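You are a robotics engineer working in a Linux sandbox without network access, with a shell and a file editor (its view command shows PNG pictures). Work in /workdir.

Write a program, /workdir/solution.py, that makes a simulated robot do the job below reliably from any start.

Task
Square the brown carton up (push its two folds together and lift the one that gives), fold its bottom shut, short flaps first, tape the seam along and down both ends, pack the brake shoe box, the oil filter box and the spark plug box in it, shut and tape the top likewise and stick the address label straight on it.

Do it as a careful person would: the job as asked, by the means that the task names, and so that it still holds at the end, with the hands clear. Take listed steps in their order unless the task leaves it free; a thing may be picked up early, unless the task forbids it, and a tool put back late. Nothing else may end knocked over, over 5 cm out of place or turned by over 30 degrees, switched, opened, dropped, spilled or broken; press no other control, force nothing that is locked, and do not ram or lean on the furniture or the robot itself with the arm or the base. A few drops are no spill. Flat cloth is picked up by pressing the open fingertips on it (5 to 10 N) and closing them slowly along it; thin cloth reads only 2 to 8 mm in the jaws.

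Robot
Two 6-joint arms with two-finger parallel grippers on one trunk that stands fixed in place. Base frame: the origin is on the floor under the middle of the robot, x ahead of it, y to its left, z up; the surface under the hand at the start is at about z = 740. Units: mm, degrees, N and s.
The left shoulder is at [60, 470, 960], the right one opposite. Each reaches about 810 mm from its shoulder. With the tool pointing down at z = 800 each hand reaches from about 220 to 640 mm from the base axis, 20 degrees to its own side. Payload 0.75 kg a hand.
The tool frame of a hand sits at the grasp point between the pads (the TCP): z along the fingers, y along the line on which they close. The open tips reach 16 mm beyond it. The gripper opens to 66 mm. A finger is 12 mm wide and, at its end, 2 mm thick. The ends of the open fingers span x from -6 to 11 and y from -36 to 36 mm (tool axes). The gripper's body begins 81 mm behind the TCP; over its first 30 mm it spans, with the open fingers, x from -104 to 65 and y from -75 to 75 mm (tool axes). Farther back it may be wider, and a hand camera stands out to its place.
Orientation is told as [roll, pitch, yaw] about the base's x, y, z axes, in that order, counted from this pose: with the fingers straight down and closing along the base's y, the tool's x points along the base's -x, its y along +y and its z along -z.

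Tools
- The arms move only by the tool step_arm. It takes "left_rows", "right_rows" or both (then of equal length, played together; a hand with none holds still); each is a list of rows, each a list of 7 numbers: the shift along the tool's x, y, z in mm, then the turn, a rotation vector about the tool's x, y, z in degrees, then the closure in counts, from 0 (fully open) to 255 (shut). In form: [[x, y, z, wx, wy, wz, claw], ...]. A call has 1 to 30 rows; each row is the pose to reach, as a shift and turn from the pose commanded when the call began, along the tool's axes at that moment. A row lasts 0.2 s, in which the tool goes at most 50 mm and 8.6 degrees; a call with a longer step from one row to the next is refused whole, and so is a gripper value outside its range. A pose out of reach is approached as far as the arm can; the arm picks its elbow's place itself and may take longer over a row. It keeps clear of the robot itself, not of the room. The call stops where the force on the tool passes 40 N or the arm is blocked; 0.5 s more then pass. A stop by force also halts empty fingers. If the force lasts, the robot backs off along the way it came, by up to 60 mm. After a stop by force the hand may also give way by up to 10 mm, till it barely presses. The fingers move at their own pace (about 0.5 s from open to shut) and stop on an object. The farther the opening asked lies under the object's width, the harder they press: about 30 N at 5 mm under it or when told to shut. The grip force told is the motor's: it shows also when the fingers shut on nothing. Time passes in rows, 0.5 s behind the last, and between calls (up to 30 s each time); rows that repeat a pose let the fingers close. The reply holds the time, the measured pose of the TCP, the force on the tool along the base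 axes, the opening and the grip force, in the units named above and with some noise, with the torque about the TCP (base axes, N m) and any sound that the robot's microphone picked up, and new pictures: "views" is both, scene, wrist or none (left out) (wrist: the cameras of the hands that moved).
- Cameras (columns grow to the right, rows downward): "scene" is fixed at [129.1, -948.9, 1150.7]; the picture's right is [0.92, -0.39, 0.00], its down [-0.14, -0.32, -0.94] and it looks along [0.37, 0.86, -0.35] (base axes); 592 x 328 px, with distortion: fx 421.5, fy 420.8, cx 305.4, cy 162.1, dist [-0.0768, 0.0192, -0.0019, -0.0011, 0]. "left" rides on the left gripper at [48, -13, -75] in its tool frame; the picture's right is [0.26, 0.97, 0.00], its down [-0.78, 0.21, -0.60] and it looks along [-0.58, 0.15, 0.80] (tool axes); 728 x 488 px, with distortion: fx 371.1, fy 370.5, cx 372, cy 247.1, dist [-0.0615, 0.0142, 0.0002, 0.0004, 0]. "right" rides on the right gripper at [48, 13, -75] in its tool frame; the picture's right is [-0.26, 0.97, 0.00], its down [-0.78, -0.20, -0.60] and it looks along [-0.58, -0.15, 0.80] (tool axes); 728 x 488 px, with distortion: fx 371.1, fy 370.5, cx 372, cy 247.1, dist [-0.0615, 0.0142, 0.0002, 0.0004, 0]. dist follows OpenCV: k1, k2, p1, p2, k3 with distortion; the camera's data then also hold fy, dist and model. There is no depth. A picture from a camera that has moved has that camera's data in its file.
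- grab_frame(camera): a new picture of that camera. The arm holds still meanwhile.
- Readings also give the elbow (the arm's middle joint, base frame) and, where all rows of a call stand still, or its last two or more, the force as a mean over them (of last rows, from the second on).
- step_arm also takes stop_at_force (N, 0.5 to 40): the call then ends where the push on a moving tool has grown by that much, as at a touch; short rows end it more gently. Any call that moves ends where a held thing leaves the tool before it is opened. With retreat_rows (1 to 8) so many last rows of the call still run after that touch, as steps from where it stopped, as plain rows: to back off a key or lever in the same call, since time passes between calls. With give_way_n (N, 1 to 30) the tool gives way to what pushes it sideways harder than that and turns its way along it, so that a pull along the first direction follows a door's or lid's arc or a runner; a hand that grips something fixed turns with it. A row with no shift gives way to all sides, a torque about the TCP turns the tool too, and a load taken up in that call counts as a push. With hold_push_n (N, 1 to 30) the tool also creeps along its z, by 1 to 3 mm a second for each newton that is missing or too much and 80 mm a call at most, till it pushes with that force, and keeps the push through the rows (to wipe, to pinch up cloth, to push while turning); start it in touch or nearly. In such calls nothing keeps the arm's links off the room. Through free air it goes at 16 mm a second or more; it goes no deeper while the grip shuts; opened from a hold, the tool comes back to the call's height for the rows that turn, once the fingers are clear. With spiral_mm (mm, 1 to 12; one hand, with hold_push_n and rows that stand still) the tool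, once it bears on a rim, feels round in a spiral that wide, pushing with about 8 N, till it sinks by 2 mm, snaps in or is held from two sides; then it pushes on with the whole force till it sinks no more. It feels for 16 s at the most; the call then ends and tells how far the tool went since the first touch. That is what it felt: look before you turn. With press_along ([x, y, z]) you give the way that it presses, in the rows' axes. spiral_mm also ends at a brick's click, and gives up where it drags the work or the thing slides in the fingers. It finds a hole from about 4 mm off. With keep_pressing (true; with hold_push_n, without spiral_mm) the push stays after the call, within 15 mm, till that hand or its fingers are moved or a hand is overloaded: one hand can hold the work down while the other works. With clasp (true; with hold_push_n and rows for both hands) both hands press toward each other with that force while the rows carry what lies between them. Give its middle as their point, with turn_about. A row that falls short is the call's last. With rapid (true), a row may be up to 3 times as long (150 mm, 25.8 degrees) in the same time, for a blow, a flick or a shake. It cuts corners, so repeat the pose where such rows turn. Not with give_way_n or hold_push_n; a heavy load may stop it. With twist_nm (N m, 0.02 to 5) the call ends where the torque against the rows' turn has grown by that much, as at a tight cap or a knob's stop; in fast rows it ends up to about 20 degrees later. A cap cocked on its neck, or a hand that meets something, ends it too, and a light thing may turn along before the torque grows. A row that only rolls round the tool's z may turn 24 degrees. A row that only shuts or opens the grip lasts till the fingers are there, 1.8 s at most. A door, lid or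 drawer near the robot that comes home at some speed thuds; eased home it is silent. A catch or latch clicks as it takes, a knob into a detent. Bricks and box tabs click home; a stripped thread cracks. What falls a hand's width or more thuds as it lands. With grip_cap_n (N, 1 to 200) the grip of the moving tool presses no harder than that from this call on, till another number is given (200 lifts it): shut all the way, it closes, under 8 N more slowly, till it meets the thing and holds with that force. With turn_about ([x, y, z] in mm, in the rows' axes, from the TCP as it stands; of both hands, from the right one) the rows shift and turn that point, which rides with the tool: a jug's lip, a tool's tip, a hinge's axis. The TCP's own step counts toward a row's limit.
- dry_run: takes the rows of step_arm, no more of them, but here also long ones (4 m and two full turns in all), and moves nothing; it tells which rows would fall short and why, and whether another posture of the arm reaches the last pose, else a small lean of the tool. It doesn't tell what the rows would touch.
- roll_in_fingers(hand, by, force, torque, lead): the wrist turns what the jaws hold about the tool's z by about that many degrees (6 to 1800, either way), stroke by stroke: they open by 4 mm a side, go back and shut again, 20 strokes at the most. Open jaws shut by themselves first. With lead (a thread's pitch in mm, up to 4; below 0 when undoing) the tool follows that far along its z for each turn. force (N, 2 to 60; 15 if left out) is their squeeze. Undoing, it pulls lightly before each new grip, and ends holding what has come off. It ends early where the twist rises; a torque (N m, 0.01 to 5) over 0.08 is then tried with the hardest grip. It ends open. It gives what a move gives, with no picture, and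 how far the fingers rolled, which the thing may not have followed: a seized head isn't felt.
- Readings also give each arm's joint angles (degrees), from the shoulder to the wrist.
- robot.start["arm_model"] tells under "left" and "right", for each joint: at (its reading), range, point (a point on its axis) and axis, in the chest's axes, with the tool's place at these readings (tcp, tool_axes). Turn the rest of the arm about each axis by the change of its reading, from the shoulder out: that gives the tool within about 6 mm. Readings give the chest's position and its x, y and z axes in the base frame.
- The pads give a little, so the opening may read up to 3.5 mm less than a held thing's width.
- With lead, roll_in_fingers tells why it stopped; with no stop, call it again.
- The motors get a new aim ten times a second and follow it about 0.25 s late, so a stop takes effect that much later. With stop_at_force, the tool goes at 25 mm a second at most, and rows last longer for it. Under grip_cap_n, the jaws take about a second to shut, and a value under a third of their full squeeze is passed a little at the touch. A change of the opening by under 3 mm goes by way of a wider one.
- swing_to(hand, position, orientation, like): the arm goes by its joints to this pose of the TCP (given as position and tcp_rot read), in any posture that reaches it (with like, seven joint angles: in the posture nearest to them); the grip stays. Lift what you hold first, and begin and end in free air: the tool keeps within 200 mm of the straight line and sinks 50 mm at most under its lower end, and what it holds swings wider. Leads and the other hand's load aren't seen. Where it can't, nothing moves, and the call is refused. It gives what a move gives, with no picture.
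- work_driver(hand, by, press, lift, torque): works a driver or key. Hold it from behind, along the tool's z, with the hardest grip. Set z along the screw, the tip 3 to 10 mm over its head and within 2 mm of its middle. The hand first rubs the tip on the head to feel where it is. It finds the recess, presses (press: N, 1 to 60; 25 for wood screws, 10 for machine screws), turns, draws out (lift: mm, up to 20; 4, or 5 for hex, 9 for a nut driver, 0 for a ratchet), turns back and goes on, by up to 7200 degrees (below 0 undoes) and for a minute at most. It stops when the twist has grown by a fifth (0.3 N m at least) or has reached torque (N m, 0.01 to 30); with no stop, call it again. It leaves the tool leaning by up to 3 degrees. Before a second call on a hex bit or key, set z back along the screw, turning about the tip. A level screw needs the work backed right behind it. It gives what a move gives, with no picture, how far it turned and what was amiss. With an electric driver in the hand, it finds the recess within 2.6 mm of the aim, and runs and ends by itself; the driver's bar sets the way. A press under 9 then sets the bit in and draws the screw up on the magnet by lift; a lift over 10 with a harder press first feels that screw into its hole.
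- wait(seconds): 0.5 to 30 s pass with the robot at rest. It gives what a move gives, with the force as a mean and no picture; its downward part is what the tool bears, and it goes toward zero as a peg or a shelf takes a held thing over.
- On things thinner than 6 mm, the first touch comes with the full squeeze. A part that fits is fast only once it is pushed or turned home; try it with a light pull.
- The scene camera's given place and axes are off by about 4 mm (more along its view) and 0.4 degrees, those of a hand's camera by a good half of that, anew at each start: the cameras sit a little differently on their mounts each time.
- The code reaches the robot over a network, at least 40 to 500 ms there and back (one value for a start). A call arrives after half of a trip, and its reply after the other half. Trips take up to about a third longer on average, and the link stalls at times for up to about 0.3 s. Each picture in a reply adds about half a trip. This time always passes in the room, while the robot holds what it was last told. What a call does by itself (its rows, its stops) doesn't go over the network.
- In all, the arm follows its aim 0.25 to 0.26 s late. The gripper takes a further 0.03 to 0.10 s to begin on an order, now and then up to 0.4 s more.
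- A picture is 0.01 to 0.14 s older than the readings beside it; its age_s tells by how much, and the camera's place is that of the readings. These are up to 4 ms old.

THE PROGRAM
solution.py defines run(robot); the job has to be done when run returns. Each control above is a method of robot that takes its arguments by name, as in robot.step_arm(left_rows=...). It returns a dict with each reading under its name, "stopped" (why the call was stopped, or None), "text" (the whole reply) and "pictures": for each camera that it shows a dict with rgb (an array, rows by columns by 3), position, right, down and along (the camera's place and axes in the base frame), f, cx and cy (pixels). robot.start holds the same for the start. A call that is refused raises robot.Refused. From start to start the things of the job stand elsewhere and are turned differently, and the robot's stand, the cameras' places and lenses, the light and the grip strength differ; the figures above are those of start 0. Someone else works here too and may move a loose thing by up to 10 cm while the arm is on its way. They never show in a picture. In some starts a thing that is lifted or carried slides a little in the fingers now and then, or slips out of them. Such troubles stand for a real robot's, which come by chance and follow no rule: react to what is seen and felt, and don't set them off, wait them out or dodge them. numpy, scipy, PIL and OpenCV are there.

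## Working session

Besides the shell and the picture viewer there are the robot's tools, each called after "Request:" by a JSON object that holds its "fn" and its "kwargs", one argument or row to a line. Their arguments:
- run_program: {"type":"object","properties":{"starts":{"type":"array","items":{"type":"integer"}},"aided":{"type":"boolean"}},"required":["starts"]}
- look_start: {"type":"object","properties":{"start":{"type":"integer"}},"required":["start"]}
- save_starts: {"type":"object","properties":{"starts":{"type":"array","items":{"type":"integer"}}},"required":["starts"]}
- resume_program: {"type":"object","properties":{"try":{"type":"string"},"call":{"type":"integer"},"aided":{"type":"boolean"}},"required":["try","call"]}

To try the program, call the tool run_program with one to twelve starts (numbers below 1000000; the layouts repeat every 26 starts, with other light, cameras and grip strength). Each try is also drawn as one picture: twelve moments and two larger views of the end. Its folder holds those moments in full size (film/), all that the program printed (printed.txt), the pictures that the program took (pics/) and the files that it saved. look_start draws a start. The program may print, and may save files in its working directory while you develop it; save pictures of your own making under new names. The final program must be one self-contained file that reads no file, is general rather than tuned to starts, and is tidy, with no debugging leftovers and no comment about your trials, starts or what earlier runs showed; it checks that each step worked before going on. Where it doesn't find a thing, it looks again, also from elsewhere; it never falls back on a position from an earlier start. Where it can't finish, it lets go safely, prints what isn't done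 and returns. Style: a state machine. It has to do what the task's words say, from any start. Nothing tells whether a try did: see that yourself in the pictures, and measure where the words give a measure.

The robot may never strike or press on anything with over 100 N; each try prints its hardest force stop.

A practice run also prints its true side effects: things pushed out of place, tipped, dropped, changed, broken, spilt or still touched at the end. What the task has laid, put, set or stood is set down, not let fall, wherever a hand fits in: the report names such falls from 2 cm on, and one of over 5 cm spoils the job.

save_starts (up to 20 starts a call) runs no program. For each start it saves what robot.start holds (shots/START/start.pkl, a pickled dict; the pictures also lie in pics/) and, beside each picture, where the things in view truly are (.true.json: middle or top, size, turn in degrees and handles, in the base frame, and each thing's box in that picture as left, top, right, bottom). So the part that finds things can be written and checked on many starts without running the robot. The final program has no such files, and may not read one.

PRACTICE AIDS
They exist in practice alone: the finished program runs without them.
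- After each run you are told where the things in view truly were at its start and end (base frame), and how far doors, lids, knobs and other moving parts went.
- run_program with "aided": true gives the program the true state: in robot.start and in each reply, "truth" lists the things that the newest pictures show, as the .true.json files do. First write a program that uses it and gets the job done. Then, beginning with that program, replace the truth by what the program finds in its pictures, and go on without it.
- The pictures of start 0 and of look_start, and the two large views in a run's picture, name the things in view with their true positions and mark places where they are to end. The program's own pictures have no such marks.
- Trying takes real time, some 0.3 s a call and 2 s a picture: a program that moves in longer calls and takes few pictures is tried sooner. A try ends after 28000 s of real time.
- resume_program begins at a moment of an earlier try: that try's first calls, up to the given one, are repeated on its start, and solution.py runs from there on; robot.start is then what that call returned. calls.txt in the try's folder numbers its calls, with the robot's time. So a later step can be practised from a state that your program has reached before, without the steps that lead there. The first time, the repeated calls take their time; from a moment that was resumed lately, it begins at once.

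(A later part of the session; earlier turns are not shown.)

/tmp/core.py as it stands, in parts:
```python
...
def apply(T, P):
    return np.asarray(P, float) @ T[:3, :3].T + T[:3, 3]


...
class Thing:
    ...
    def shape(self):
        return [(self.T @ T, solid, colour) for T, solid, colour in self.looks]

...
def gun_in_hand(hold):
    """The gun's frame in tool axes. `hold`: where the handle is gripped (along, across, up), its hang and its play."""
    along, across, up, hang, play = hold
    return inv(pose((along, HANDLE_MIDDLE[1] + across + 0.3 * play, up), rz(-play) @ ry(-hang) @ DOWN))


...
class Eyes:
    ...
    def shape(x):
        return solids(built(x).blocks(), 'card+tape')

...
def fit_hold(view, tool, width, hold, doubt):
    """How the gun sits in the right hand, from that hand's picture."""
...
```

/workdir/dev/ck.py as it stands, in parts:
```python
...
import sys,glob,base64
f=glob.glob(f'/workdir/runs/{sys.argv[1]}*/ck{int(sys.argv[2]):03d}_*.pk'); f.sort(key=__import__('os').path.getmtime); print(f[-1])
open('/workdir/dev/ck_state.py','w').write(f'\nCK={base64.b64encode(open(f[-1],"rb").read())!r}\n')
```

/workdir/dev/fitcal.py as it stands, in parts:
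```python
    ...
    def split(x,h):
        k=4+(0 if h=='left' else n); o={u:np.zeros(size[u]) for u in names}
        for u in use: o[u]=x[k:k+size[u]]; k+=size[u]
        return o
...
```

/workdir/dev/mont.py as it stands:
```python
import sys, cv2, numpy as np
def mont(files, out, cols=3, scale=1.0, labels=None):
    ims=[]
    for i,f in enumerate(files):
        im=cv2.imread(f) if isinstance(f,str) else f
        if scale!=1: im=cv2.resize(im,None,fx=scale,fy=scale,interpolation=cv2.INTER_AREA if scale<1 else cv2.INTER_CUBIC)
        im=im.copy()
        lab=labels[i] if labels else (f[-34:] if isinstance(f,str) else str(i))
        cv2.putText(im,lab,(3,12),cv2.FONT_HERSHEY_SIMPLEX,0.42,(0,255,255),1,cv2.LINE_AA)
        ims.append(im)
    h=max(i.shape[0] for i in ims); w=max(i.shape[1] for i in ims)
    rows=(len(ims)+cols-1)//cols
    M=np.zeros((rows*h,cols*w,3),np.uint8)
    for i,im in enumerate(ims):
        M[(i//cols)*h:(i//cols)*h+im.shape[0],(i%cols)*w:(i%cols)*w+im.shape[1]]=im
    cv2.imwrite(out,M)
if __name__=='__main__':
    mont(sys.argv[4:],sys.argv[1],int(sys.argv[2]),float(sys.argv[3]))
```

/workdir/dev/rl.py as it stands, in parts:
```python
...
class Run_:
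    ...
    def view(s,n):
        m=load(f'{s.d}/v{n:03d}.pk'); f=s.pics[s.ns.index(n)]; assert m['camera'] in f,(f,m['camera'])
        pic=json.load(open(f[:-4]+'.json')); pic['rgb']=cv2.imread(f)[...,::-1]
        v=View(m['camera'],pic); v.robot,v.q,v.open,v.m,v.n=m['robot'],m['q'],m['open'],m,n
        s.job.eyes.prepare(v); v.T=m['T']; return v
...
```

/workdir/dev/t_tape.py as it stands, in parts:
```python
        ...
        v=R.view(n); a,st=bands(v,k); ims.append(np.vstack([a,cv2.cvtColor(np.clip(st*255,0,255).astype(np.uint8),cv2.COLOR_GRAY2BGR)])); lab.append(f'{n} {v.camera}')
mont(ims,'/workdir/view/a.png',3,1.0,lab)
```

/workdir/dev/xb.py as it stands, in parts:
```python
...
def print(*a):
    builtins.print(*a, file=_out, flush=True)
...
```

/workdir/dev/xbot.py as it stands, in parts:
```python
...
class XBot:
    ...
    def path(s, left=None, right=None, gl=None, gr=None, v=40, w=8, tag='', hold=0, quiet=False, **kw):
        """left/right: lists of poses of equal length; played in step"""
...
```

View /workdir/runs/058_start11/film.png

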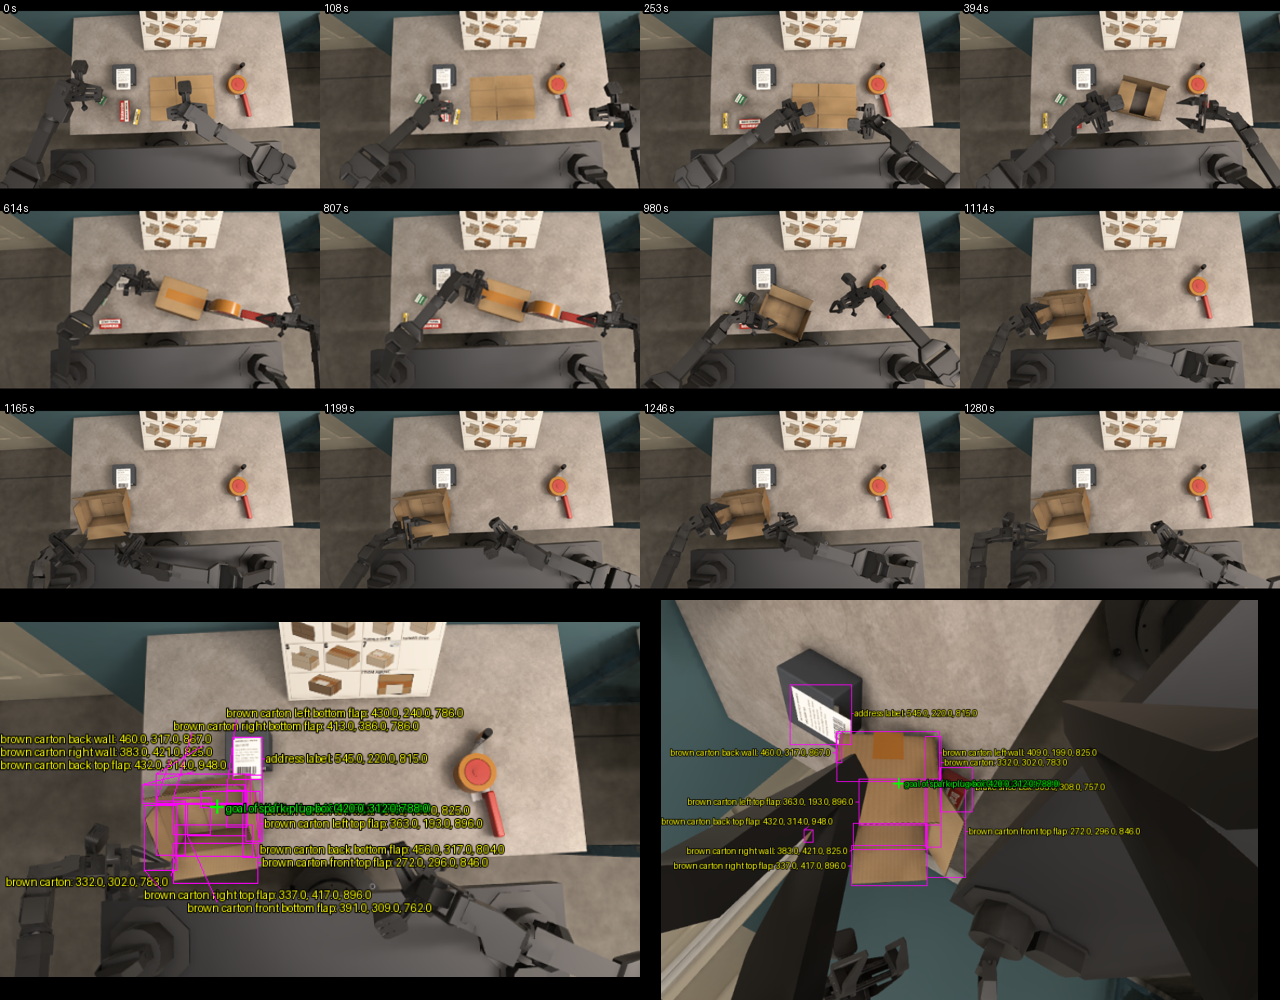

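```bash
cd /workdir; cut -c1-200 runs/058_start11/out.txt | grep -v "fit_carton r150" | sed -n '/== stand/,$p' | head -75
```

```text
#116 t309 cpu44 == stand
  #129 fit_carton r0.0 0.89 n570 moved [ 3.5 -0.2] -0 (404,-70,-107) back[3.6 0.1 0.8] front[2.5 0.4 0.8] rb -1/-0 lb 1/0 fb -0/0 bb 0/0 shear 84/85
#129 t360 cpu56 == fold_short
  #134 STOP stopped in row 5 (right hand): the held thing left the tool; the commanded pose is now the measured one in <lambda>:2472>fold_short:2161>move:663>call2:2422
  #143 fit_carton r0.0 0.88 n501 moved [ 8.1 -3.3] 2 (412,-74,-106) back[ 2.4 -0.6  0.8] front[2.8 0.5 0.8] fb -1/-2 rb 88/84 lb 88/86 bb -2/-1 shear 87/87
#143 t392 cpu58 == fold_long
#150 t419 cpu61 == tape
  #152 sight tape [ 465. -427.][ 1.  -1.1  0.6] 
  #161 hold [-96.9   0.7  25.4  82.3  -0.2] 0.35 n108 [ 8.4 -2.3  2.7]
  #166 hold [-95.4  -0.3  26.3  82.5  -1.1] 0.46 n140 [ 6.6 -3.6  2.5]
  #168 hold [-96.5  -0.5  25.8  82.7   1.5] 0.44 n140 [ 6.8 -2.   2.8]
  #171 hold [-96.   -0.7  26.1  82.4   1.3] 0.44 n138 [ 6.  -3.9  1.7]
  #174 hold [-96.2  -0.4  26.5  82.6  -0.9] 0.50 n150 [ 4.4 -3.3  1.1]
  #181 hold [-96.5   0.8  26.8  82.9  -7.1] 0.41 n112 [ 4.1 -5.   0.2]
  #192 hold [-97.3   0.2  25.6  88.1  -2.5] 0.37 n123 [ 8.5 -3.   1.4]
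  #198 sight tape [ 457. -430.][ 0.7 -1.2  0. ] 
#198 t537 cpu71 == check_tape
  #203 fit_carton r0.0 0.94 n577 moved [11.6 -6.3] -4 (423,-80,-110) back[ 4.5 -0.3  0.8] front[ 3.9 -1.4  0.8] fb 90/90 lb 90/90 rb 90/90 bb 90/90 shear 90/90
#203 t546 cpu71 == tape
  #208 sight tape [ 459. -429.][ 3.1 -0.5  0.3] 
  #217 hold [-96.6   1.   24.8  82.4  -0.2] 0.43 n138 [ 7.7 -3.4  2. ]
  #221 hold [-95.4  -0.3  26.1  82.3  -1. ] 0.49 n149 [ 6.  -4.   1.7]
  #223 hold [-98.7   1.2  23.8  84.    2.8] 0.29 n96 [ 6.7 -0.7  0.7]
  #225 hold [-100.     2.3   22.6   84.7    3.5] 0.38 n123 [ 6.3 -0.3  0.2]
  #228 hold [-97.5   0.5  24.9  83.   -0.2] 0.45 n142 [ 5.6 -2.9  0.3]
  #235 hold [-96.3   0.8  26.5  82.1  -7.1] 0.41 n111 [ 4.7 -5.  -0.1]
  #244 hold [-97.1   0.1  25.4  87.5  -2.4] 0.39 n126 [ 8.8 -2.1  1.8]
  #250 sight tape [ 459. -429.][ 0.9 -0.8  1. ] 
#250 t662 cpu82 == check_tape
  #255 fit_carton r0.0 0.93 n546 moved [ 2.9 -4.2] 1 (426,-84,-109) back[ 4.8 -1.8  0.8] front[ 4.6 -1.4  0.8] fb 90/90 lb 90/90 bb 90/90 rb 90/90 shear 90/90
#255 t671 cpu82 == turn
  #280 fit_carton r0.0 0.86 n543 moved [11.  -2.8] -3 (411,-93,70) back[4.7 0.6 0.8] front[ 4.3 -1.2  0.8] lb 90/90 rb 90/90 bb 90/90 fb 90/90 shear 89/90
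#280 t756 cpu93 == turn
#280 t756 cpu93 == tape
  #285 sight tape [ 460. -429.][ 2.1 -0.9  1. ] 
  #292 hold [-101.1    0.5   32.7   81.2   -0.2] 0.52 n166 [ 7.3 -3.3  1.5]
  #297 hold [-100.    -0.4   33.5   81.6   -1. ] 0.67 n201 [ 4.2 -3.1  1.6]
  #299 hold [-100.3   -0.7   33.2   81.8    1.6] 0.60 n187 [ 4.6 -2.6  1.3]
  #301 hold [-100.7   -0.7   33.2   81.8    1.4] 0.63 n198 [ 4.6 -3.2  1.7]
  #304 hold [-101.    -0.4   33.4   81.7   -0.8] 0.63 n194 [ 3.8 -3.1  0.8]
  #311 hold [-101.7    0.7   34.6   82.1   -7. ] 0.54 n136 [ 2.2 -3.   0.7]
  #322 hold [-106.4   -0.2   33.9   84.8   -2.1] 0.52 n154 [ 7.1 -1.5 -1.5]
  #328 sight tape [ 455. -431.][ 1.3 -1.4  0.8] 
#328 t874 cpu104 == check_tape
  #333 fit_carton r0.0 0.84 n505 moved [ 3.6 -3.8] -0 (415,-97,70) back[ 4.1 -0.7  0.8] front[ 5.1 -0.5  0.8] bb 90/90 rb 90/90 fb 90/90 lb 90/90 shear 90/90
#333 t884 cpu105 == flip
  #347 fit_carton r0.0 0.91 n407 moved [ 6.1 -1.7] -0 (386,8,80) back[ 3.  -0.5 -0.7] front[ 3.2 -1.8  0.3] lt 1/0 rt 0/-0 ft 0/1 shear 89/90 bt 4/3
#347 t953 cpu123 == spread
  #357 fit_carton r0.0 0.05 n23 moved [-2.8  2.6] -2 (383,11,78) back[ 44.5 -95.6 -16.7] front[  36.1 -123.6  -16.7] ft -32/-5 rt -6/-1 bt -35/-36 lt -1/0 shear 90/90
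#357 t978 cpu135 == pack
  #358 STOP stopped in row 20 (left hand): the force on the tool passed its limit at 40 N (the readings are from after the in <lambda>:2472>pack:2287>move_box:1919>close_in:1816>begin:1737>travel:715>
  #358 TROUBLE stopped in row 20 (left hand): the force on the tool passed its limit at 40 N (the readings are from after the stop); the commanded pose is now the measured one pack:2287>move_box:1919>
  #364 STOP stopped in row 21 (left hand): the arm was blocked (hand on something outside); the commanded pose is now the  in <lambda>:2472>glance:1763>views_of:1757>begin:1737>travel:715>call2:2422
#364 t1009 cpu137 == pack
  #367 sight brake[308. 309.][ 5.2  1.1 -1.5] NONE
  #382 TROUBLE the brake shoe box is not to be seen pack:2287>move_box:1919>close_in:1819>search:1795
  #392 fit_carton r0.0 0.03 n13 moved [2.5 4.3] -1 (343,109,66) back[ -40.5 -223.4  -74.7] front[ -55.2 -162.8    9.3] lt 0/0 ft -38/-25 bt -36/-33 rt 0/-1 shear 87/90
  #397 fit_carton r0.0 0.04 n22 moved [-14.3 -12.8] 2 (326,92,69) back[ -56.1 -237.1  -74.7] front[ -73.1 -183.3    9.3] rt -1/-1 bt -35/-33 ft -34/-25 lt 0/0 shear 87/90
#397 t1069 cpu154 == pack
  #399 sight brake[308. 309.][ 5.2  1.1 -1.5] NONE
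  #415 TROUBLE the brake shoe box is not to be seen pack:2287>move_box:1919>close_in:1819>search:1795
  #425 fit_carton r0.0 0.03 n11 moved [-6.3 -1.6] -3 (334,103,63) back[ -54.9 -237.1  -72.7] front[ -65.4 -164.     8.3] lt 0/0 ft -37/-25 bt -34/-33 rt -2/-2 shear 87/90
  #430 fit_carton r0.0 0.03 n16 moved [ -7.4 -23. ] 7 (333,82,74) back[ -51.2 -244.2  -72.7] front[ -71.3 -199.7    8.3] rt -1/-2 bt -36/-33 ft -31/-25 lt 0/0 shear 86/90
#430 t1142 cpu171 == pack
  #432 sight brake[308. 309.][ 5.2  1.1 -1.5] NONE
  #447 TROUBLE the brake shoe box is not to be seen pack:2287>move_box:1919>close_in:1819>search:1795
  #457 fit_carton r0.0 0.02 n6 moved [-3.6 -5.3] -2 (337,100,64) back[ -51.5 -242.1  -72.7] front[ -63.4 -170.3    8.3] lt 0/0 ft -35/-25 bt -35/-33 rt -2/-2 shear 87/90
  #462 fit_carton r0.0 0.03 n18 moved [ -7.8 -11.2] 4 (332,94,71) back[ -52.8 -239.6  -72.7] front[ -70.6 -184.5    8.3] rt 1/-2 ft -33/-25 bt -36/-33 lt 0/0 shear 87/90
#462 t1208 cpu185 == pack
  #464 sight brake[308. 309.][ 5.2  1.1 -1.5] NONE
  #479 TROUBLE the brake shoe box is not to be seen pack:2287>move_box:1919>close_in:1819>search:1795
  #489 fit_carton r0.0 0.02 n9 moved [-0.2 -3.4] -1 (340,102,66) back[ -48.3 -243.2  -74.7] front[ -63.8 -172.4    9.3] lt 0/0 ft -36/-25 bt -37/-33 rt -0/-2 shear 87/90
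  #494 fit_carton r0.0 0.03 n18 moved [-3.  -7.6] 5 (337,97,72) back[ -48.4 -239.5  -74.7] front[ -69.2 -184.6    9.3] rt 1/-2 bt -36/-33 ft -33/-25 lt 0/0 shear 87/90
#494 t1279 cpu207 END
```

```bash
cd /workdir; grep -n -E "^(34[89]|35[0-9]) |#35[78]" runs/058_start11/det.txt | cut -c1-330 | sed 's/<lambda>:[0-9]*>//; s/>call2:[0-9]*//'; ls runs/058_start11/pics | awk -F_ '$1>=346 && $1<=358' | grep png; ls runs/058_start11/film | head -20; cat dev/rl.py | head -30; grep -n "def mont" -A8 dev/tools.py
```

```text
325:348 t959 spread:2274>approach:1772>begin:1737>travel:715 rows7   | l at[332.  41. 948.] lag[-3.5 -0.  -0.8] p[0. 0. 0.] F[-5.  7. -0.] w0.0
326:349 t963 spread:2274>approach:1772>begin:1737>travel:715 rows16   | r at[436. -27. 948.] lag[-0.6 -2.8 -1.1] p[0. 0. 0.] F[-8. -8. -0.] w0.0
327:351 t968 spread:2275>move:663 rows18   | l at[287.  52. 892.] lag[8.6 0.6 5.9] p[-3.2  0.6 -3. ] F[12. -4.  3.] w0.0 | r at[490. -33. 888.] lag[-4.3  2.   1.7] p[ 3.2 -0.6 -3. ] F[-14.  -5.   4.] w0.0
328:352 t972 spread:2275>move:663 rows17   | l at[289.  51. 928.] lag[-2.1  1.5 -2.7] p[0. 0. 0.] F[-2. -1. -6.] w0.0 | r at[481. -34. 930.] lag[-0.  -1.3 -1.1] p[0. 0. 0.] F[13.  6. -1.] w0.0
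329:353 t975 spread:2277>glance:1763>views_of:1757>begin:1737>travel:715 rows7   | l at[313. 151. 957.] lag[-2.5 -0.5 -0.6] p[0. 0. 0.] F[ 6. -5. -1.] w65.8
330:354 t978 spread:2277>glance:1763>views_of:1757>begin:1737>travel:715 rows10   | r at[ 358. -130.  971.] lag[ 0.7  0.9 -1.3] p[0. 0. 0.] F[ 7.  5. -0.] w65.8
331:  #357 fit_carton r0.0 0.05 n23 moved [-2.8  2.6] -2 (383,11,78) back[ 44.5 -95.6 -16.7] front[  36.1 -123.6  -16.7] ft -32/-5 rt -6/-1 bt -35/-36 lt -1/0 shear 90/90
332:  #357 fit_carton r150 0.54 n181 moved [-45.9  96.7] -13 (340,105,67) back[ -1.5 -11.4 -16.7] front[ -4.1 -19.4 -16.7] ft -35/-5 rt -1/-1 bt -36/-36 lt 0/0 shear 87/90
333:  #357 fit_carton r150 0.35 n138 moved [-38.9  92.5] -12 (347,101,68) back[-66.7  11.1 -27.9] front[ 75.  -50.5 126.1] rb 90/90 fb 90/90 bb 90/90 shear 90/90 lb 90/90
334:  #357 fit_carton r150 0.37 n174 moved [13.8 66.6] -18 (400,75,62) back[-13.9 -14.6 126.1] front[127.6 -76.6 -27.9] ft -32/-5 rt 1/-1 bt -34/-36 lt -9/0 shear 90/90
335:  #357 fit_carton r150 0.42 n170 moved [-36.7  83. ] -14 (349,91,156) back[-33.8  71.9 -16.7] front[  46.7 -130.3  -16.7] ft -21/-5 rt 2/-1 bt -34/-36 lt 4/0 shear 89/90
336:  #357 fit_carton r150 0.43 n174 moved [-36.6  82.9] -14 (350,91,-25) back[-95.2 -69.3 -16.7] front[108.2  10.9 -16.7] ft -34/-5 rt 4/-1 bt -21/-36 lt 4/0 shear 89/90
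337:  #357 fit_carton r150 0.30 n133 moved [-5.7 78.7] -13 (380,87,67) back[-104.9   26.2   53.8] front[179.6 -93.2  53.8] rb 90/90 fb 90/90 bb 90/90 shear 91/90 lb 90/90
338:#357 t978 cpu135 == pack
340:  #358 STOP stopped in row 20 (left hand): the force on the tool passed its limit at 40 N (the readings are from after the in pack:2287>move_box:1919>close_in:1816>begin:1737>travel:715
341:  #358 TROUBLE stopped in row 20 (left hand): the force on the tool passed its limit at 40 N (the readings are from after the stop); the commanded pose is now the measured one pack:2287>move_box:1919>close_in:1816>begin:1737>travel:715>send:690
342:358 t995 pack:2287>move_box:1919>close_in:1816>begin:1737>travel:715 rows20  stopped in row 20 (left hand): the force on the tool passed its limit at 40 N (the readings are from after the stop); the commanded pose is now the measured one | l at[323. 281. 882.] lag[0. 0. 0.] p[0. 0. 0.] F[ 1. -1.  4.]
344:359 t996 let_go:2345>move:663 rows1   | l at[322. 281. 882.] lag[-0.6  0.3  0.1] p[0. 0. 0.] F[-1. -1. -5.] w65.8 | r at[ 358. -131.  971.] lag[ 0.1 -0.1 -1. ] p[0. 0. 0.] F[1. 1. 0.] w65.8
349_right.png
00_0s.png
01_108s.png
02_253s.png
03_394s.png
04_614s.png
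05_807s.png
06_980s.png
07_1114s.png
08_1165s.png
09_1199s.png
10_1246s.png
11_1280s.png
# helpers to load the views of a real run
import sys,pickle,glob,os,time,zlib,io,json
sys.path.insert(0,'/workdir/dev')
from mont import mont
for f in 'kin vis geo pln mot per cal obj eye way job'.split(): exec(compile(open(f'/workdir/fin/{f}.py').read(),f,'exec'))
np.set_printoptions(suppress=True, precision=1, linewidth=200)
class Un(pickle.Unpickler):
    def persistent_load(s,p): return None if p=='ROBOT' else globals().get(p.replace('Prism','Solid'),object)
def load(f): return Un(io.BytesIO(zlib.decompress(open(f,'rb').read()))).load()
class Run_:
    def __init__(s,name):
        s.d=glob.glob(f'/workdir/runs/{name}')[0]
        s.ns=sorted(int(os.path.basename(f)[1:-3]) for f in glob.glob(s.d+'/v[0-9]*.pk'))
        s.pics=sorted((f for f in glob.glob(s.d+'/pics/*.png')),key=lambda f:int(os.path.basename(f).split('_')[0]))[-len(s.ns):]
        s.cks={int(os.path.basename(f)[2:].split('_')[0]):f for f in sorted(glob.glob(s.d+'/ck*.pk'),key=os.path.getmtime)}
        s.job=load(s.cks[max(s.cks)])[0]
    def ck(s,n): return load(s.cks[n])[0]
    def view(s,n):
        m=load(f'{s.d}/v{n:03d}.pk'); f=s.pics[s.ns.index(n)]; assert m['camera'] in f,(f,m['camera'])
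        pic=json.load(open(f[:-4]+'.json')); pic['rgb']=cv2.imread(f)[...,::-1]
        v=View(m['camera'],pic); v.robot,v.q,v.open,v.m,v.n=m['robot'],m['q'],m['open'],m,n
        s.job.eyes.prepare(v); v.T=m['T']; return v
def overlay(v,shape,s=1,around=(),im=None,col=(255,0,0),match=True):
    if im is None: im=cv2.resize(v.rgb[...,::-1],None,fx=s,fy=s,interpolation=cv2.INTER_CUBIC).copy()
    dot=lambda p,c:cv2.circle(im,tuple(int(a) for a in ((p+.5)*s-.5)*8),8,c,-1,cv2.LINE_AA,3)
    for p in v.project(outline(v,shape,list(around),1.5)[2]):
        if abs(p).max()<2000: dot(p,col)
    if match:
        m=Match(v,shape,list(around),5,4)
        for p in (m.px if len(m.part) else []): dot(p,(0,255,0))
```

```bash
cd /workdir/dev; cat > pv.py <<'EOF'
# pv.py RUN cols scale n... : montage of a run's pictures by call number
import sys,glob,os,cv2,numpy as np
d=glob.glob(f'/workdir/runs/{sys.argv[1]}')[0]; cols=int(sys.argv[2]); sc=float(sys.argv[3])
ns=sorted(int(os.path.basename(f)[1:-3]) for f in glob.glob(d+'/v[0-9]*.pk'))
pics=sorted(glob.glob(d+'/pics/*.png'),key=lambda f:int(os.path.basename(f).split('_')[0]))[-len(ns):]
want=[]
for a in sys.argv[4:]:
    if '-' in a: lo,hi=map(int,a.split('-')); want+=[n for n in ns if lo<=n<=hi]
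    else: want.append(int(a))
W,H=int(728*sc),int(488*sc); ims=[]
for n in want:
    im=cv2.imread(pics[ns.index(n)]); s=min(W/im.shape[1],H/im.shape[0]); im=cv2.resize(im,None,fx=s,fy=s,interpolation=cv2.INTER_AREA if s<1 else cv2.INTER_CUBIC)
    c=np.zeros((H,W,3),np.uint8); c[:im.shape[0],:im.shape[1]]=im[:H,:W]; cv2.putText(c,str(n),(4,18),0,.6,(0,255,255),2); ims.append(c)
while len(ims)%cols: ims.append(np.zeros((H,W,3),np.uint8))
cv2.imwrite('/workdir/view/a.png',np.vstack([np.hstack(ims[i:i+cols]) for i in range(0,len(ims),cols)])); print(want)
EOF
python3 pv.py 058_start11 3 0.6 345-357
```

```text
[345, 346, 347, 350, 355, 356, 357]
```

View /workdir/view/a.png

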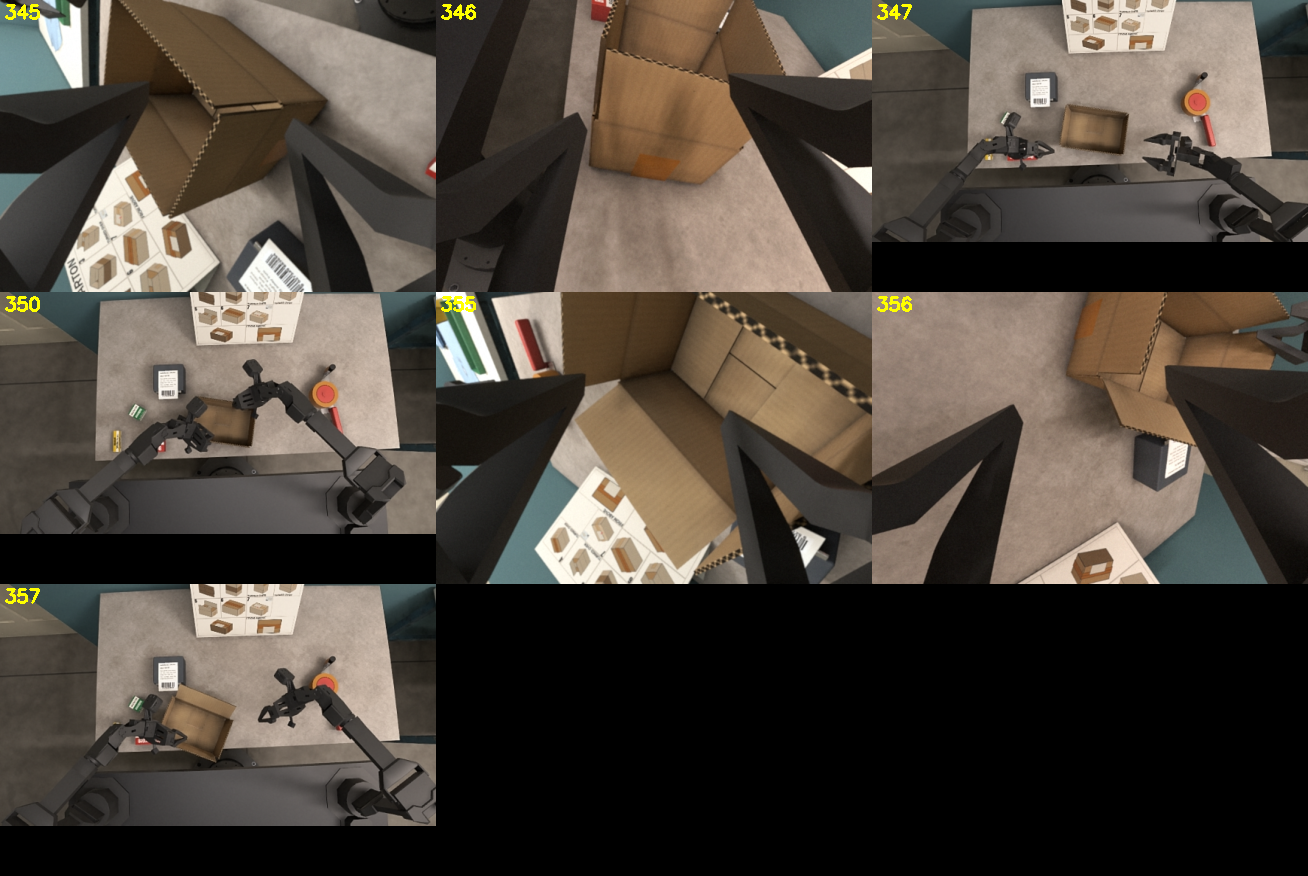

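```bash
cd /workdir/dev; cat > /tmp/t.py <<'EOF'
from rl import *
R=Run_('058_start11')
a=R.view(350); b=R.view(357); c=R.view(355)
cv2.imwrite('/workdir/view/a.png',np.hstack([cv2.resize(v.rgb[120:320,150:370,::-1],None,fx=2.44,fy=2.44,interpolation=cv2.INTER_CUBIC)[:488] for v in (a,b)]+[c.rgb[:,300:,::-1]]))
for v in (a,c):
    T=v.m['tool']['left'][0]; print(v.n,T[:3,3],'x',T[:3,0].round(2).tolist(),'y',T[:3,1].round(2).tolist(),'z',T[:3,2].round(2).tolist())
for n,t in b.m['truth'].items():
    if 'carton' in n: print(n,np.round(t.get('centre',0)),t.get('now'))
EOF
PYTHONPATH=. python3 /tmp/t.py; sed -n '/^def hand_blocks/,/^def link/p;/^def hand_balls/,/^$/p' ../fin/geo.py; sed -n 1,66p ../fin/geo.py | grep -n "HAND" 
```

```text
def hand_balls(width, skip):
    """The hand as balls, without the last `skip` mm of the fingertips."""
    found = [ball for part in HAND_PARTS for ball in balls(np.array(part, float).T)]
    for along in (1, 7, 14, 22, 32, 44, 58, 75):
        if along > skip:
            r, s = np.interp(along, FINGER_ALONG, FINGER_THICK) / 2, along / 73
            found += [(x, side * (width / 2 + 0.087 * along + r), 15 - along, r) for side in (-1, 1)
                      for x in np.linspace(r - 1.5 - 26.5 * s, 8.5 + 21.5 * s - r, 2 if along < 20 else 3)]
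    return np.array(found)

def hand_blocks(T, width):
    fingers = [((-14, 18), (-width / 2 - 14, width / 2 + 14), (-20, 15)),
               ((-28, 30), (-width / 2 - 28, width / 2 + 28), (-78, -20))]
    return [block(T, *part) for part in HAND_PARTS + fingers]


def link_blocks(shoulder, q):
9:HAND_PARTS = [((-38, 25), (-75, 75), (-104, -78)), ((25, 63), (-25, 25), (-97, -73)),
27:    found = [ball for part in HAND_PARTS for ball in balls(np.array(part, float).T)]
39:    return [block(T, *part) for part in HAND_PARTS + fingers]Traceback (most recent call last):
  File "/tmp/t.py", line 1, in <module>
    from rl import *
  File "/workdir/dev/rl.py", line 4, in <module>
    from mont import mont
  File "/workdir/dev/mont.py", line 1, in <module>
    import sys, cv2, numpy as np
ModuleNotFoundError: No module named 'cv2'
```

View /workdir/view/a.png

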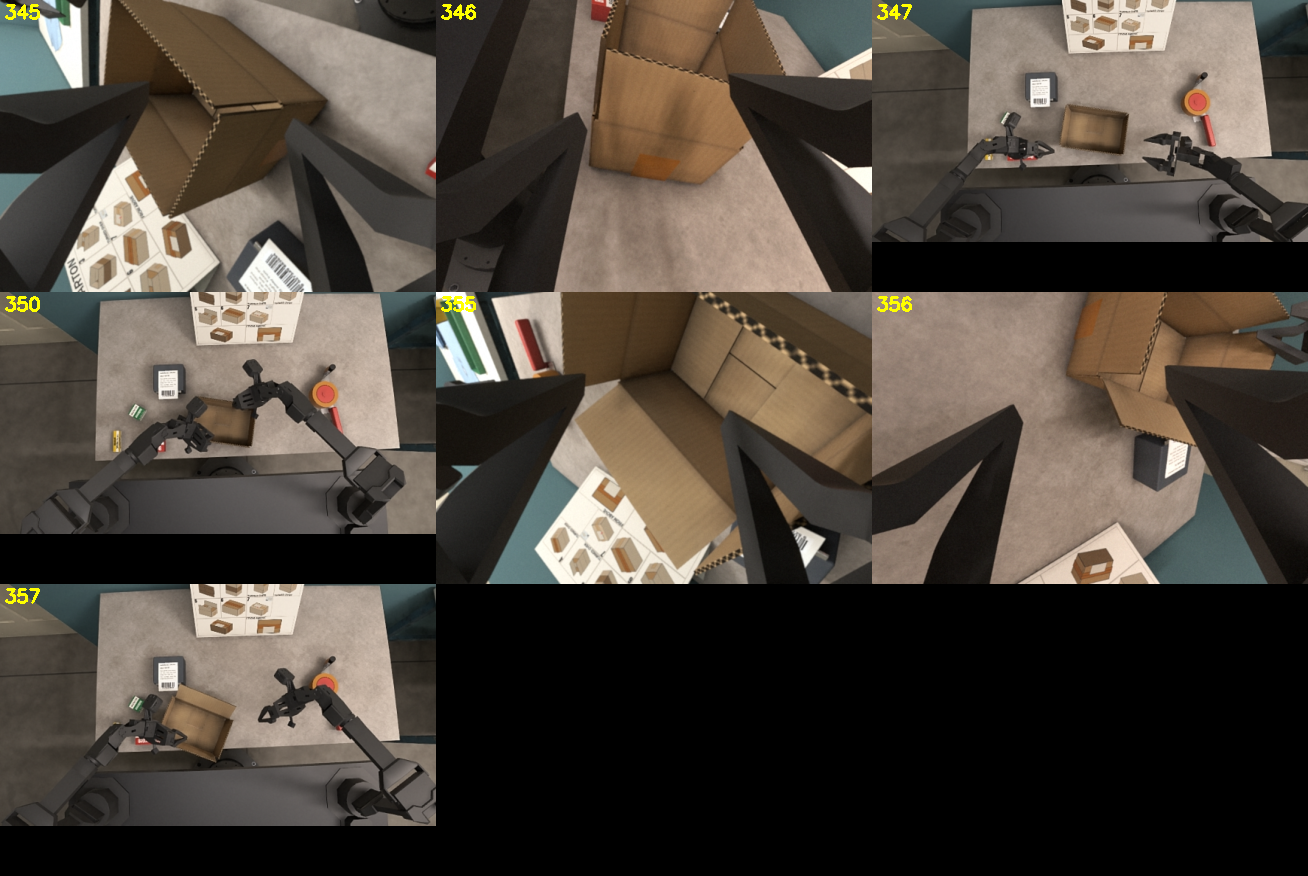

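```bash
cd /workdir/dev; cp /tmp/t.py t_tmp.py; python3 t_tmp.py
```

```text
350 [336.5  48.6 961.6] x [-0.81, 0.47, -0.34] y [0.58, 0.61, -0.54] z [-0.05, -0.64, -0.77]
355 [316.9 160.1 968.5] x [-0.96, 0.25, -0.15] y [0.29, 0.73, -0.62] z [-0.05, -0.64, -0.77]
brown carton [272. 151. 809.] None
brown carton inside 0 None
brown carton front top flap [264. 139. 897.] -5.4
brown carton right top flap [381. 210. 911.] -0.9
brown carton back top flap [429.  69. 890.] -35.6
brown carton right wall [387. 222. 827.] 89.8
brown carton left top flap [294.   6. 875.] 0.0
brown carton back wall [414.  90. 809.] 90.2
brown carton right bottom flap [374. 194. 775.] 89.7
brown carton front bottom flap [310. 143. 759.] 90.0
brown carton back bottom flap [382. 113. 759.] 89.8
brown carton left wall [299.  19. 791.] 89.8
brown carton left bottom flap [317.  61. 751.] 89.7
```

View /workdir/view/a.png

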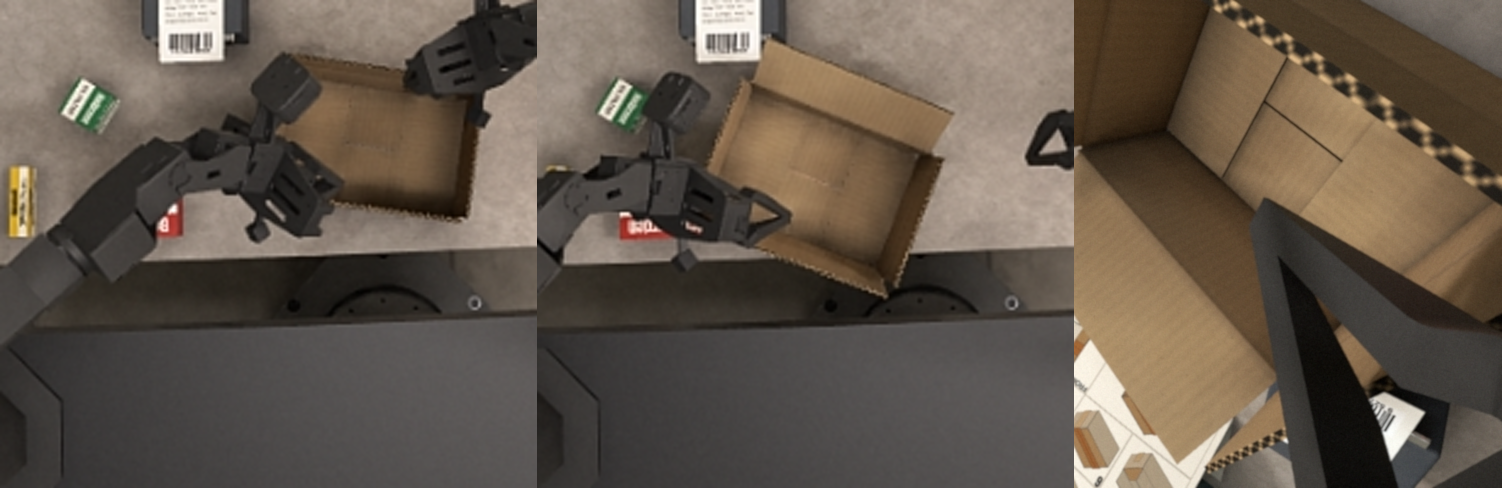

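```bash
cd /workdir; f() { grep -E "^($2) " runs/058_start$1/det.txt | sed 's/<lambda>:[0-9]*>//; s/>call2:[0-9]*//; s/(the readings.*measured one//' | cut -c1-300; }; f 10 "5[0-9]|6[0-2]" | tail -8; grep -n -m3 -B1 STOP runs/058_start10/out.txt | cut -c1-260; echo; f 9 "11[4-9]|12[0-3]"; echo; f 7 "13[3-7]|16[4-9]|17[01]"
```

```text
52 t139 let_go:2345>move:663 rows1   | l at[261. -58. 758.] lag[0.1 0.3 1.9] p[0. 0. 0.] F[ 2. -2. -4.] w0.0 | r at[ 286. -327.  751.] lag[1.1 1.6 0.9] p[0. 0. 0.] F[ 2.  2. -4.] w0.0
53 t142 let_go:2351>move:663 rows9   | l at[262. -58. 832.] lag[-1.1 -3.  11.8] p[0. 0. 0.] F[ 0. -1. -3.] w0.0
54 t144 let_go:2351>move:663 rows9   | r at[ 287. -327.  818.] lag[1.6 0.9 2.5] p[0. 0. 0.] F[-0. -0. -4.] w0.0
55 t147 glance:1763>views_of:1757>begin:1737>travel:715 rows8   | l at[220. -56. 933.] lag[-1.4 -0.3 10.7] p[0. 0. 0.] F[ 3. -9. -0.] w65.8
56 t148 glance:1763>views_of:1757>begin:1737>travel:717>anchor:723 rows0   | l at[219. -56. 933.] lag[-2.8 -0.2 10.7] p[0. 0. 0.] F[-1. -0.  2.] w65.8
57 t152 glance:1763>views_of:1757>begin:1737>travel:715 rows15   | r at[ 208. -323.  924.] lag[-1.3  0.5  0.8] p[0. 0. 0.] F[4. 2. 2.] w65.8
58 t152 glance:1763>views_of:1757>begin:1737>travel:717>anchor:723 rows0   | r at[ 206. -323.  922.] lag[-2.9  0.  -0.8] p[0. 0. 0.] F[-1.  0.  1.] w65.8
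62 t162 square:2077>drag_flat:2118>approach:1772>begin:1737>travel:715 rows7   | l at[253. -58. 795.] lag[-0.7  0.3  1. ] p[0. 0. 0.] F[-5. 10.  2.] w0.0
7-#46 t124 cpu33 == square
8:  #51 STOP stopped in row 5 (right hand): the force on the tool passed its limit at 40 N (the readings are from after the in <lambda>:2472>square:2077>drag_flat:2121>move:663>call2:2422
--
16-  #74 fit_carton r150 0.78 n233 moved [-74.2   0.5] 3 (276,-191,-84) back[ 0.6 -1.6 -0.3] shear 2/2 bb 0/0 lb 0/0 fb 0/0
17:  #79 STOP stopped in row 5 (right hand): the force on the tool passed its limit at 40 N (the readings are from after the in <lambda>:2472>square:2077>drag_flat:2121>move:663>call2:2422
--
20-#89 t213 cpu53 == square
21:  #94 STOP stopped in row 5 (right hand): the force on the tool passed its limit at 40 N (the readings are from after the in <lambda>:2472>square:2077>drag_flat:2121>move:663>call2:2422

114 t351 tape:2209>take_gun:1954>close_in:1816>begin:1737>travel:715 rows18   | r at[ 433. -560.  825.] lag[ 0.4 -0.6  0.3] p[0. 0. 0.] F[ 7. -2. -3.] w65.7
116 t353 tape:2209>take_gun:1955>move:663 rows5   | r at[ 430. -560.  789.] lag[-2.2  0.7 -0.7] p[0. 0. 0.] F[-1.  1.  2.] w53.8
117 t354 tape:2209>take_gun:1956>settle:744 rows1   | r at[ 432. -559.  789.] lag[-0.1  1.5 -0.9] p[0. 0. 0.] F[-7.  2.  2.] w53.8
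118 t355 tape:2209>take_gun:1956>settle:744 rows1   | r at[ 433. -563.  791.] lag[ 0.9 -2.2  1.6] p[0. 0. 0.] F[ 2. -1. -4.] w53.8
119 t356 tape:2209>take_gun:1956>settle:744 rows1   | r at[ 433. -561.  790.] lag[ 0.8 -0.1  0.8] p[0. 0. 0.] F[-7.  2.  2.] w53.8
120 t358 tape:2209>take_gun:1957>move:663 rows6   | r at[ 434. -561.  756.] lag[2.  0.  1.8] p[0. 0. 0.] F[ 2. -0.  3.] w53.8
121 t360 tape:2209>take_gun:1958>grip:693>move:663 rows4   | r at[ 434. -561.  755.] lag[2.6 0.  1.3] p[0. 0. 0.] F[ 2. -2.  6.] w21.7
122 t363 tape:2209>take_gun:1963>move:663 rows26  stopped in row 10 (right hand): the held thing left the tool; the commanded pose is now the measured one | r at[ 456. -557.  835.] lag[0. 0. 0.] p[0. 0. 0.] F[1. 0. 2.] w0.0
123 t364 let_go:2345>move:663 rows3   | l at[476.   8. 934.] lag[-0.2 -4.5 14.6] p[0. 0. 0.] F[ 8. -4.  4.] w30.4 | r at[ 456. -558.  835.] lag[ 0.  -1.3  0. ] p[0. 0. 0.] F[ 5. -1. -3.] w0.0

133 t354 tape:2209>take_gun:1955>move:663 rows5   | r at[ 332. -459.  790.] lag[-0.  -0.5  0.1] p[0. 0. 0.] F[3. 1. 3.] w53.8
134 t355 tape:2209>take_gun:1957>move:663 rows6   | r at[ 333. -460.  756.] lag[ 0.7 -1.8  1.5] p[0. 0. 0.] F[ 2. -0.  2.] w53.8
135 t357 tape:2209>take_gun:1958>grip:693>move:663 rows4   | r at[ 333. -460.  755.] lag[ 0.8 -1.8  0.8] p[0. 0. 0.] F[ 2. -1.  5.] w21.8
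136 t363 tape:2209>take_gun:1963>move:663 rows26   | r at[ 393. -446.  993.] lag[-3.2 -0.2 -4.7] p[0. 0. 0.] F[ 1. -1. -9.] w21.8
137 t365 tape:2209>take_gun:1965>move:663 rows9   | r at[ 417. -441. 1075.] lag[-0.9  0.5 -2.9] p[0. 0. 0.] F[  0.   0. -10.] w21.8
164 t428 tape:2231>move:663 rows3   | l at[459.  35. 890.] lag[ 0.  -0.3 -1.6] p[0. 0. 0.] F[13. -8. -3.] w0.0
165 t433 tape:2232>lay_gun:1987>carry_gun:1981>move:663 rows21   | r at[ 596. -442.  807.] lag[1.1 1.  3.8] p[0. 0. 0.] F[0. 1. 0.] w22.8
166 t434 tape:2232>lay_gun:1987>carry_gun:1982>settle:744 rows1   | r at[ 594. -447.  801.] lag[-1.5 -3.2 -2.6] p[0. 0. 0.] F[ 0.  1. -2.] w22.6
167 t435 tape:2232>lay_gun:1987>carry_gun:1982>settle:744 rows1   | r at[ 596. -444.  804.] lag[ 0.9 -0.6  1. ] p[0. 0. 0.] F[-0. -1. -8.] w22.6
169 t438 tape:2232>lay_gun:1989>move:663 rows5   | r at[ 597. -477.  772.] lag[-1.6 -1.7 -0.7] p[0. 0. 0.] F[10. -1. -3.] w21.8
170 t442 tape:2232>lay_gun:1991>move:663 rows18  stopped in row 16 (right hand): the held thing left the tool; the commanded pose is now the measured one | r at[ 446. -509.  704.] lag[0. 0. 0.] p[0. 0. 0.] F[-4. -0. -2.] w0.0
171 t442 let_go:2345>move:663 rows1   | l at[459.  37. 891.] lag[-0.3  0.9 -0.1] p[0. 0. 0.] F[-2.  1. -0.] w0.0 | r at[ 453. -507.  709.] lag[7.8 1.7 4.7] p[0. 0. 0.] F[-0.  1. -4.] w0.0
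```

```bash
cd /workdir/dev; cat > budget.py <<'EOF'
import sys,re,collections
L=open(f'/workdir/runs/{sys.argv[1]}/det.txt').read().splitlines(); lim=float(sys.argv[2]) if len(sys.argv)>2 else 1e9
t0=0; B=collections.defaultdict(lambda:[0,0,0])
for l in L:
    m=re.match(r'(\d+) t(\d+) (\S+) rows(\d+)',l)
    if not m or int(m[2])>lim: continue
    f=[a.split(':')[0] for a in m[3].split('>') if not a.startswith(('<lambda','call2'))]
    key='settle' if 'settle' in f else ('glance-travel' if 'glance' in f else 'travel') if 'travel' in f else '>'.join(f[:-1][-2:])
    b=B[key]; b[0]+=int(m[2])-t0; b[1]+=1; b[2]+=int(m[4])*.2; t0=int(m[2])
for k,b in sorted(B.items(),key=lambda a:-a[1][0])[:16]: print(f'{k:28s} {b[0]:4d}s calls {b[1]:3d} rows {b[2]:.0f}s')
EOF
python3 budget.py 058_start11 980; cat > t_tmp.py <<'EOF'
from rl import *
R=Run_('058_start7'); v=R.view(168); T,w=v.m['tool']['right']; t=v.m['truth'].get('red tape gun')
for d in ((5,.6,3,3,4),(5,.6,3,9,4),(8,.6,5,14,4)):
    v=R.view(168); h,f=fit_hold(v,T,w,v.m['hold'],d); print(h,f.support,f.count,apply(T@gun_in_hand(h),(0,0,29))-t['centre'])
EOF
python3 t_tmp.py; grep -E "^#[0-9]+ t" ../runs/058_start11/out.txt | head -20 | tr '\n' ';'
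```

```text
travel                        345s calls  58 rows 193s
tape>roll                     139s calls  31 rows 90s
glance-travel                 112s calls  28 rows 81s
tape>lay_gun                   42s calls  12 rows 29s
tape>take_gun                  38s calls  12 rows 28s
>square                        34s calls   8 rows 25s
turn>slide_to                  30s calls  10 rows 20s
make_room>move_box             28s calls  12 rows 17s
settle                         27s calls  28 rows 6s
flip>tip_over                  26s calls   5 rows 21s
tape>carry_gun                 19s calls   3 rows 12s
>tape                          18s calls  11 rows 9s
lay_gun>carry_gun              17s calls   3 rows 14s
stand>tip_over                 16s calls   4 rows 12s
>fold_short                    12s calls   4 rows 8s
move_box>grip                  10s calls   6 rows 5s
[-105.7    0.7   25.5  109.1   -8.1] 0.31275720164609055 76 [24.2 -0.9  0.8]
[-104.1    0.5   21.   122.1   -5.1] 0.6967213114754098 170 [ 4.1  0.2 -0.6]
[-104.     0.6   20.7  122.2   -5. ] 0.7049180327868853 172 [ 4.1  0.2 -0.5]
#0 t0 cpu1 == survey;#31 t76 cpu30 == make_room;#47 t134 cpu31 == make_room;#68 t186 cpu36 == make_room;#85 t223 cpu37 == make_room;#85 t223 cpu37 == square;#116 t309 cpu44 == stand;#129 t360 cpu56 == fold_short;#143 t392 cpu58 == fold_long;#150 t419 cpu61 == tape;#198 t537 cpu71 == check_tape;#203 t546 cpu71 == tape;#250 t662 cpu82 == check_tape;#255 t671 cpu82 == turn;#280 t756 cpu93 == turn;#280 t756 cpu93 == tape;#328 t874 cpu104 == check_tape;#333 t884 cpu105 == flip;#347 t953 cpu123 == spread;#357 t978 cpu135 == pack;
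```

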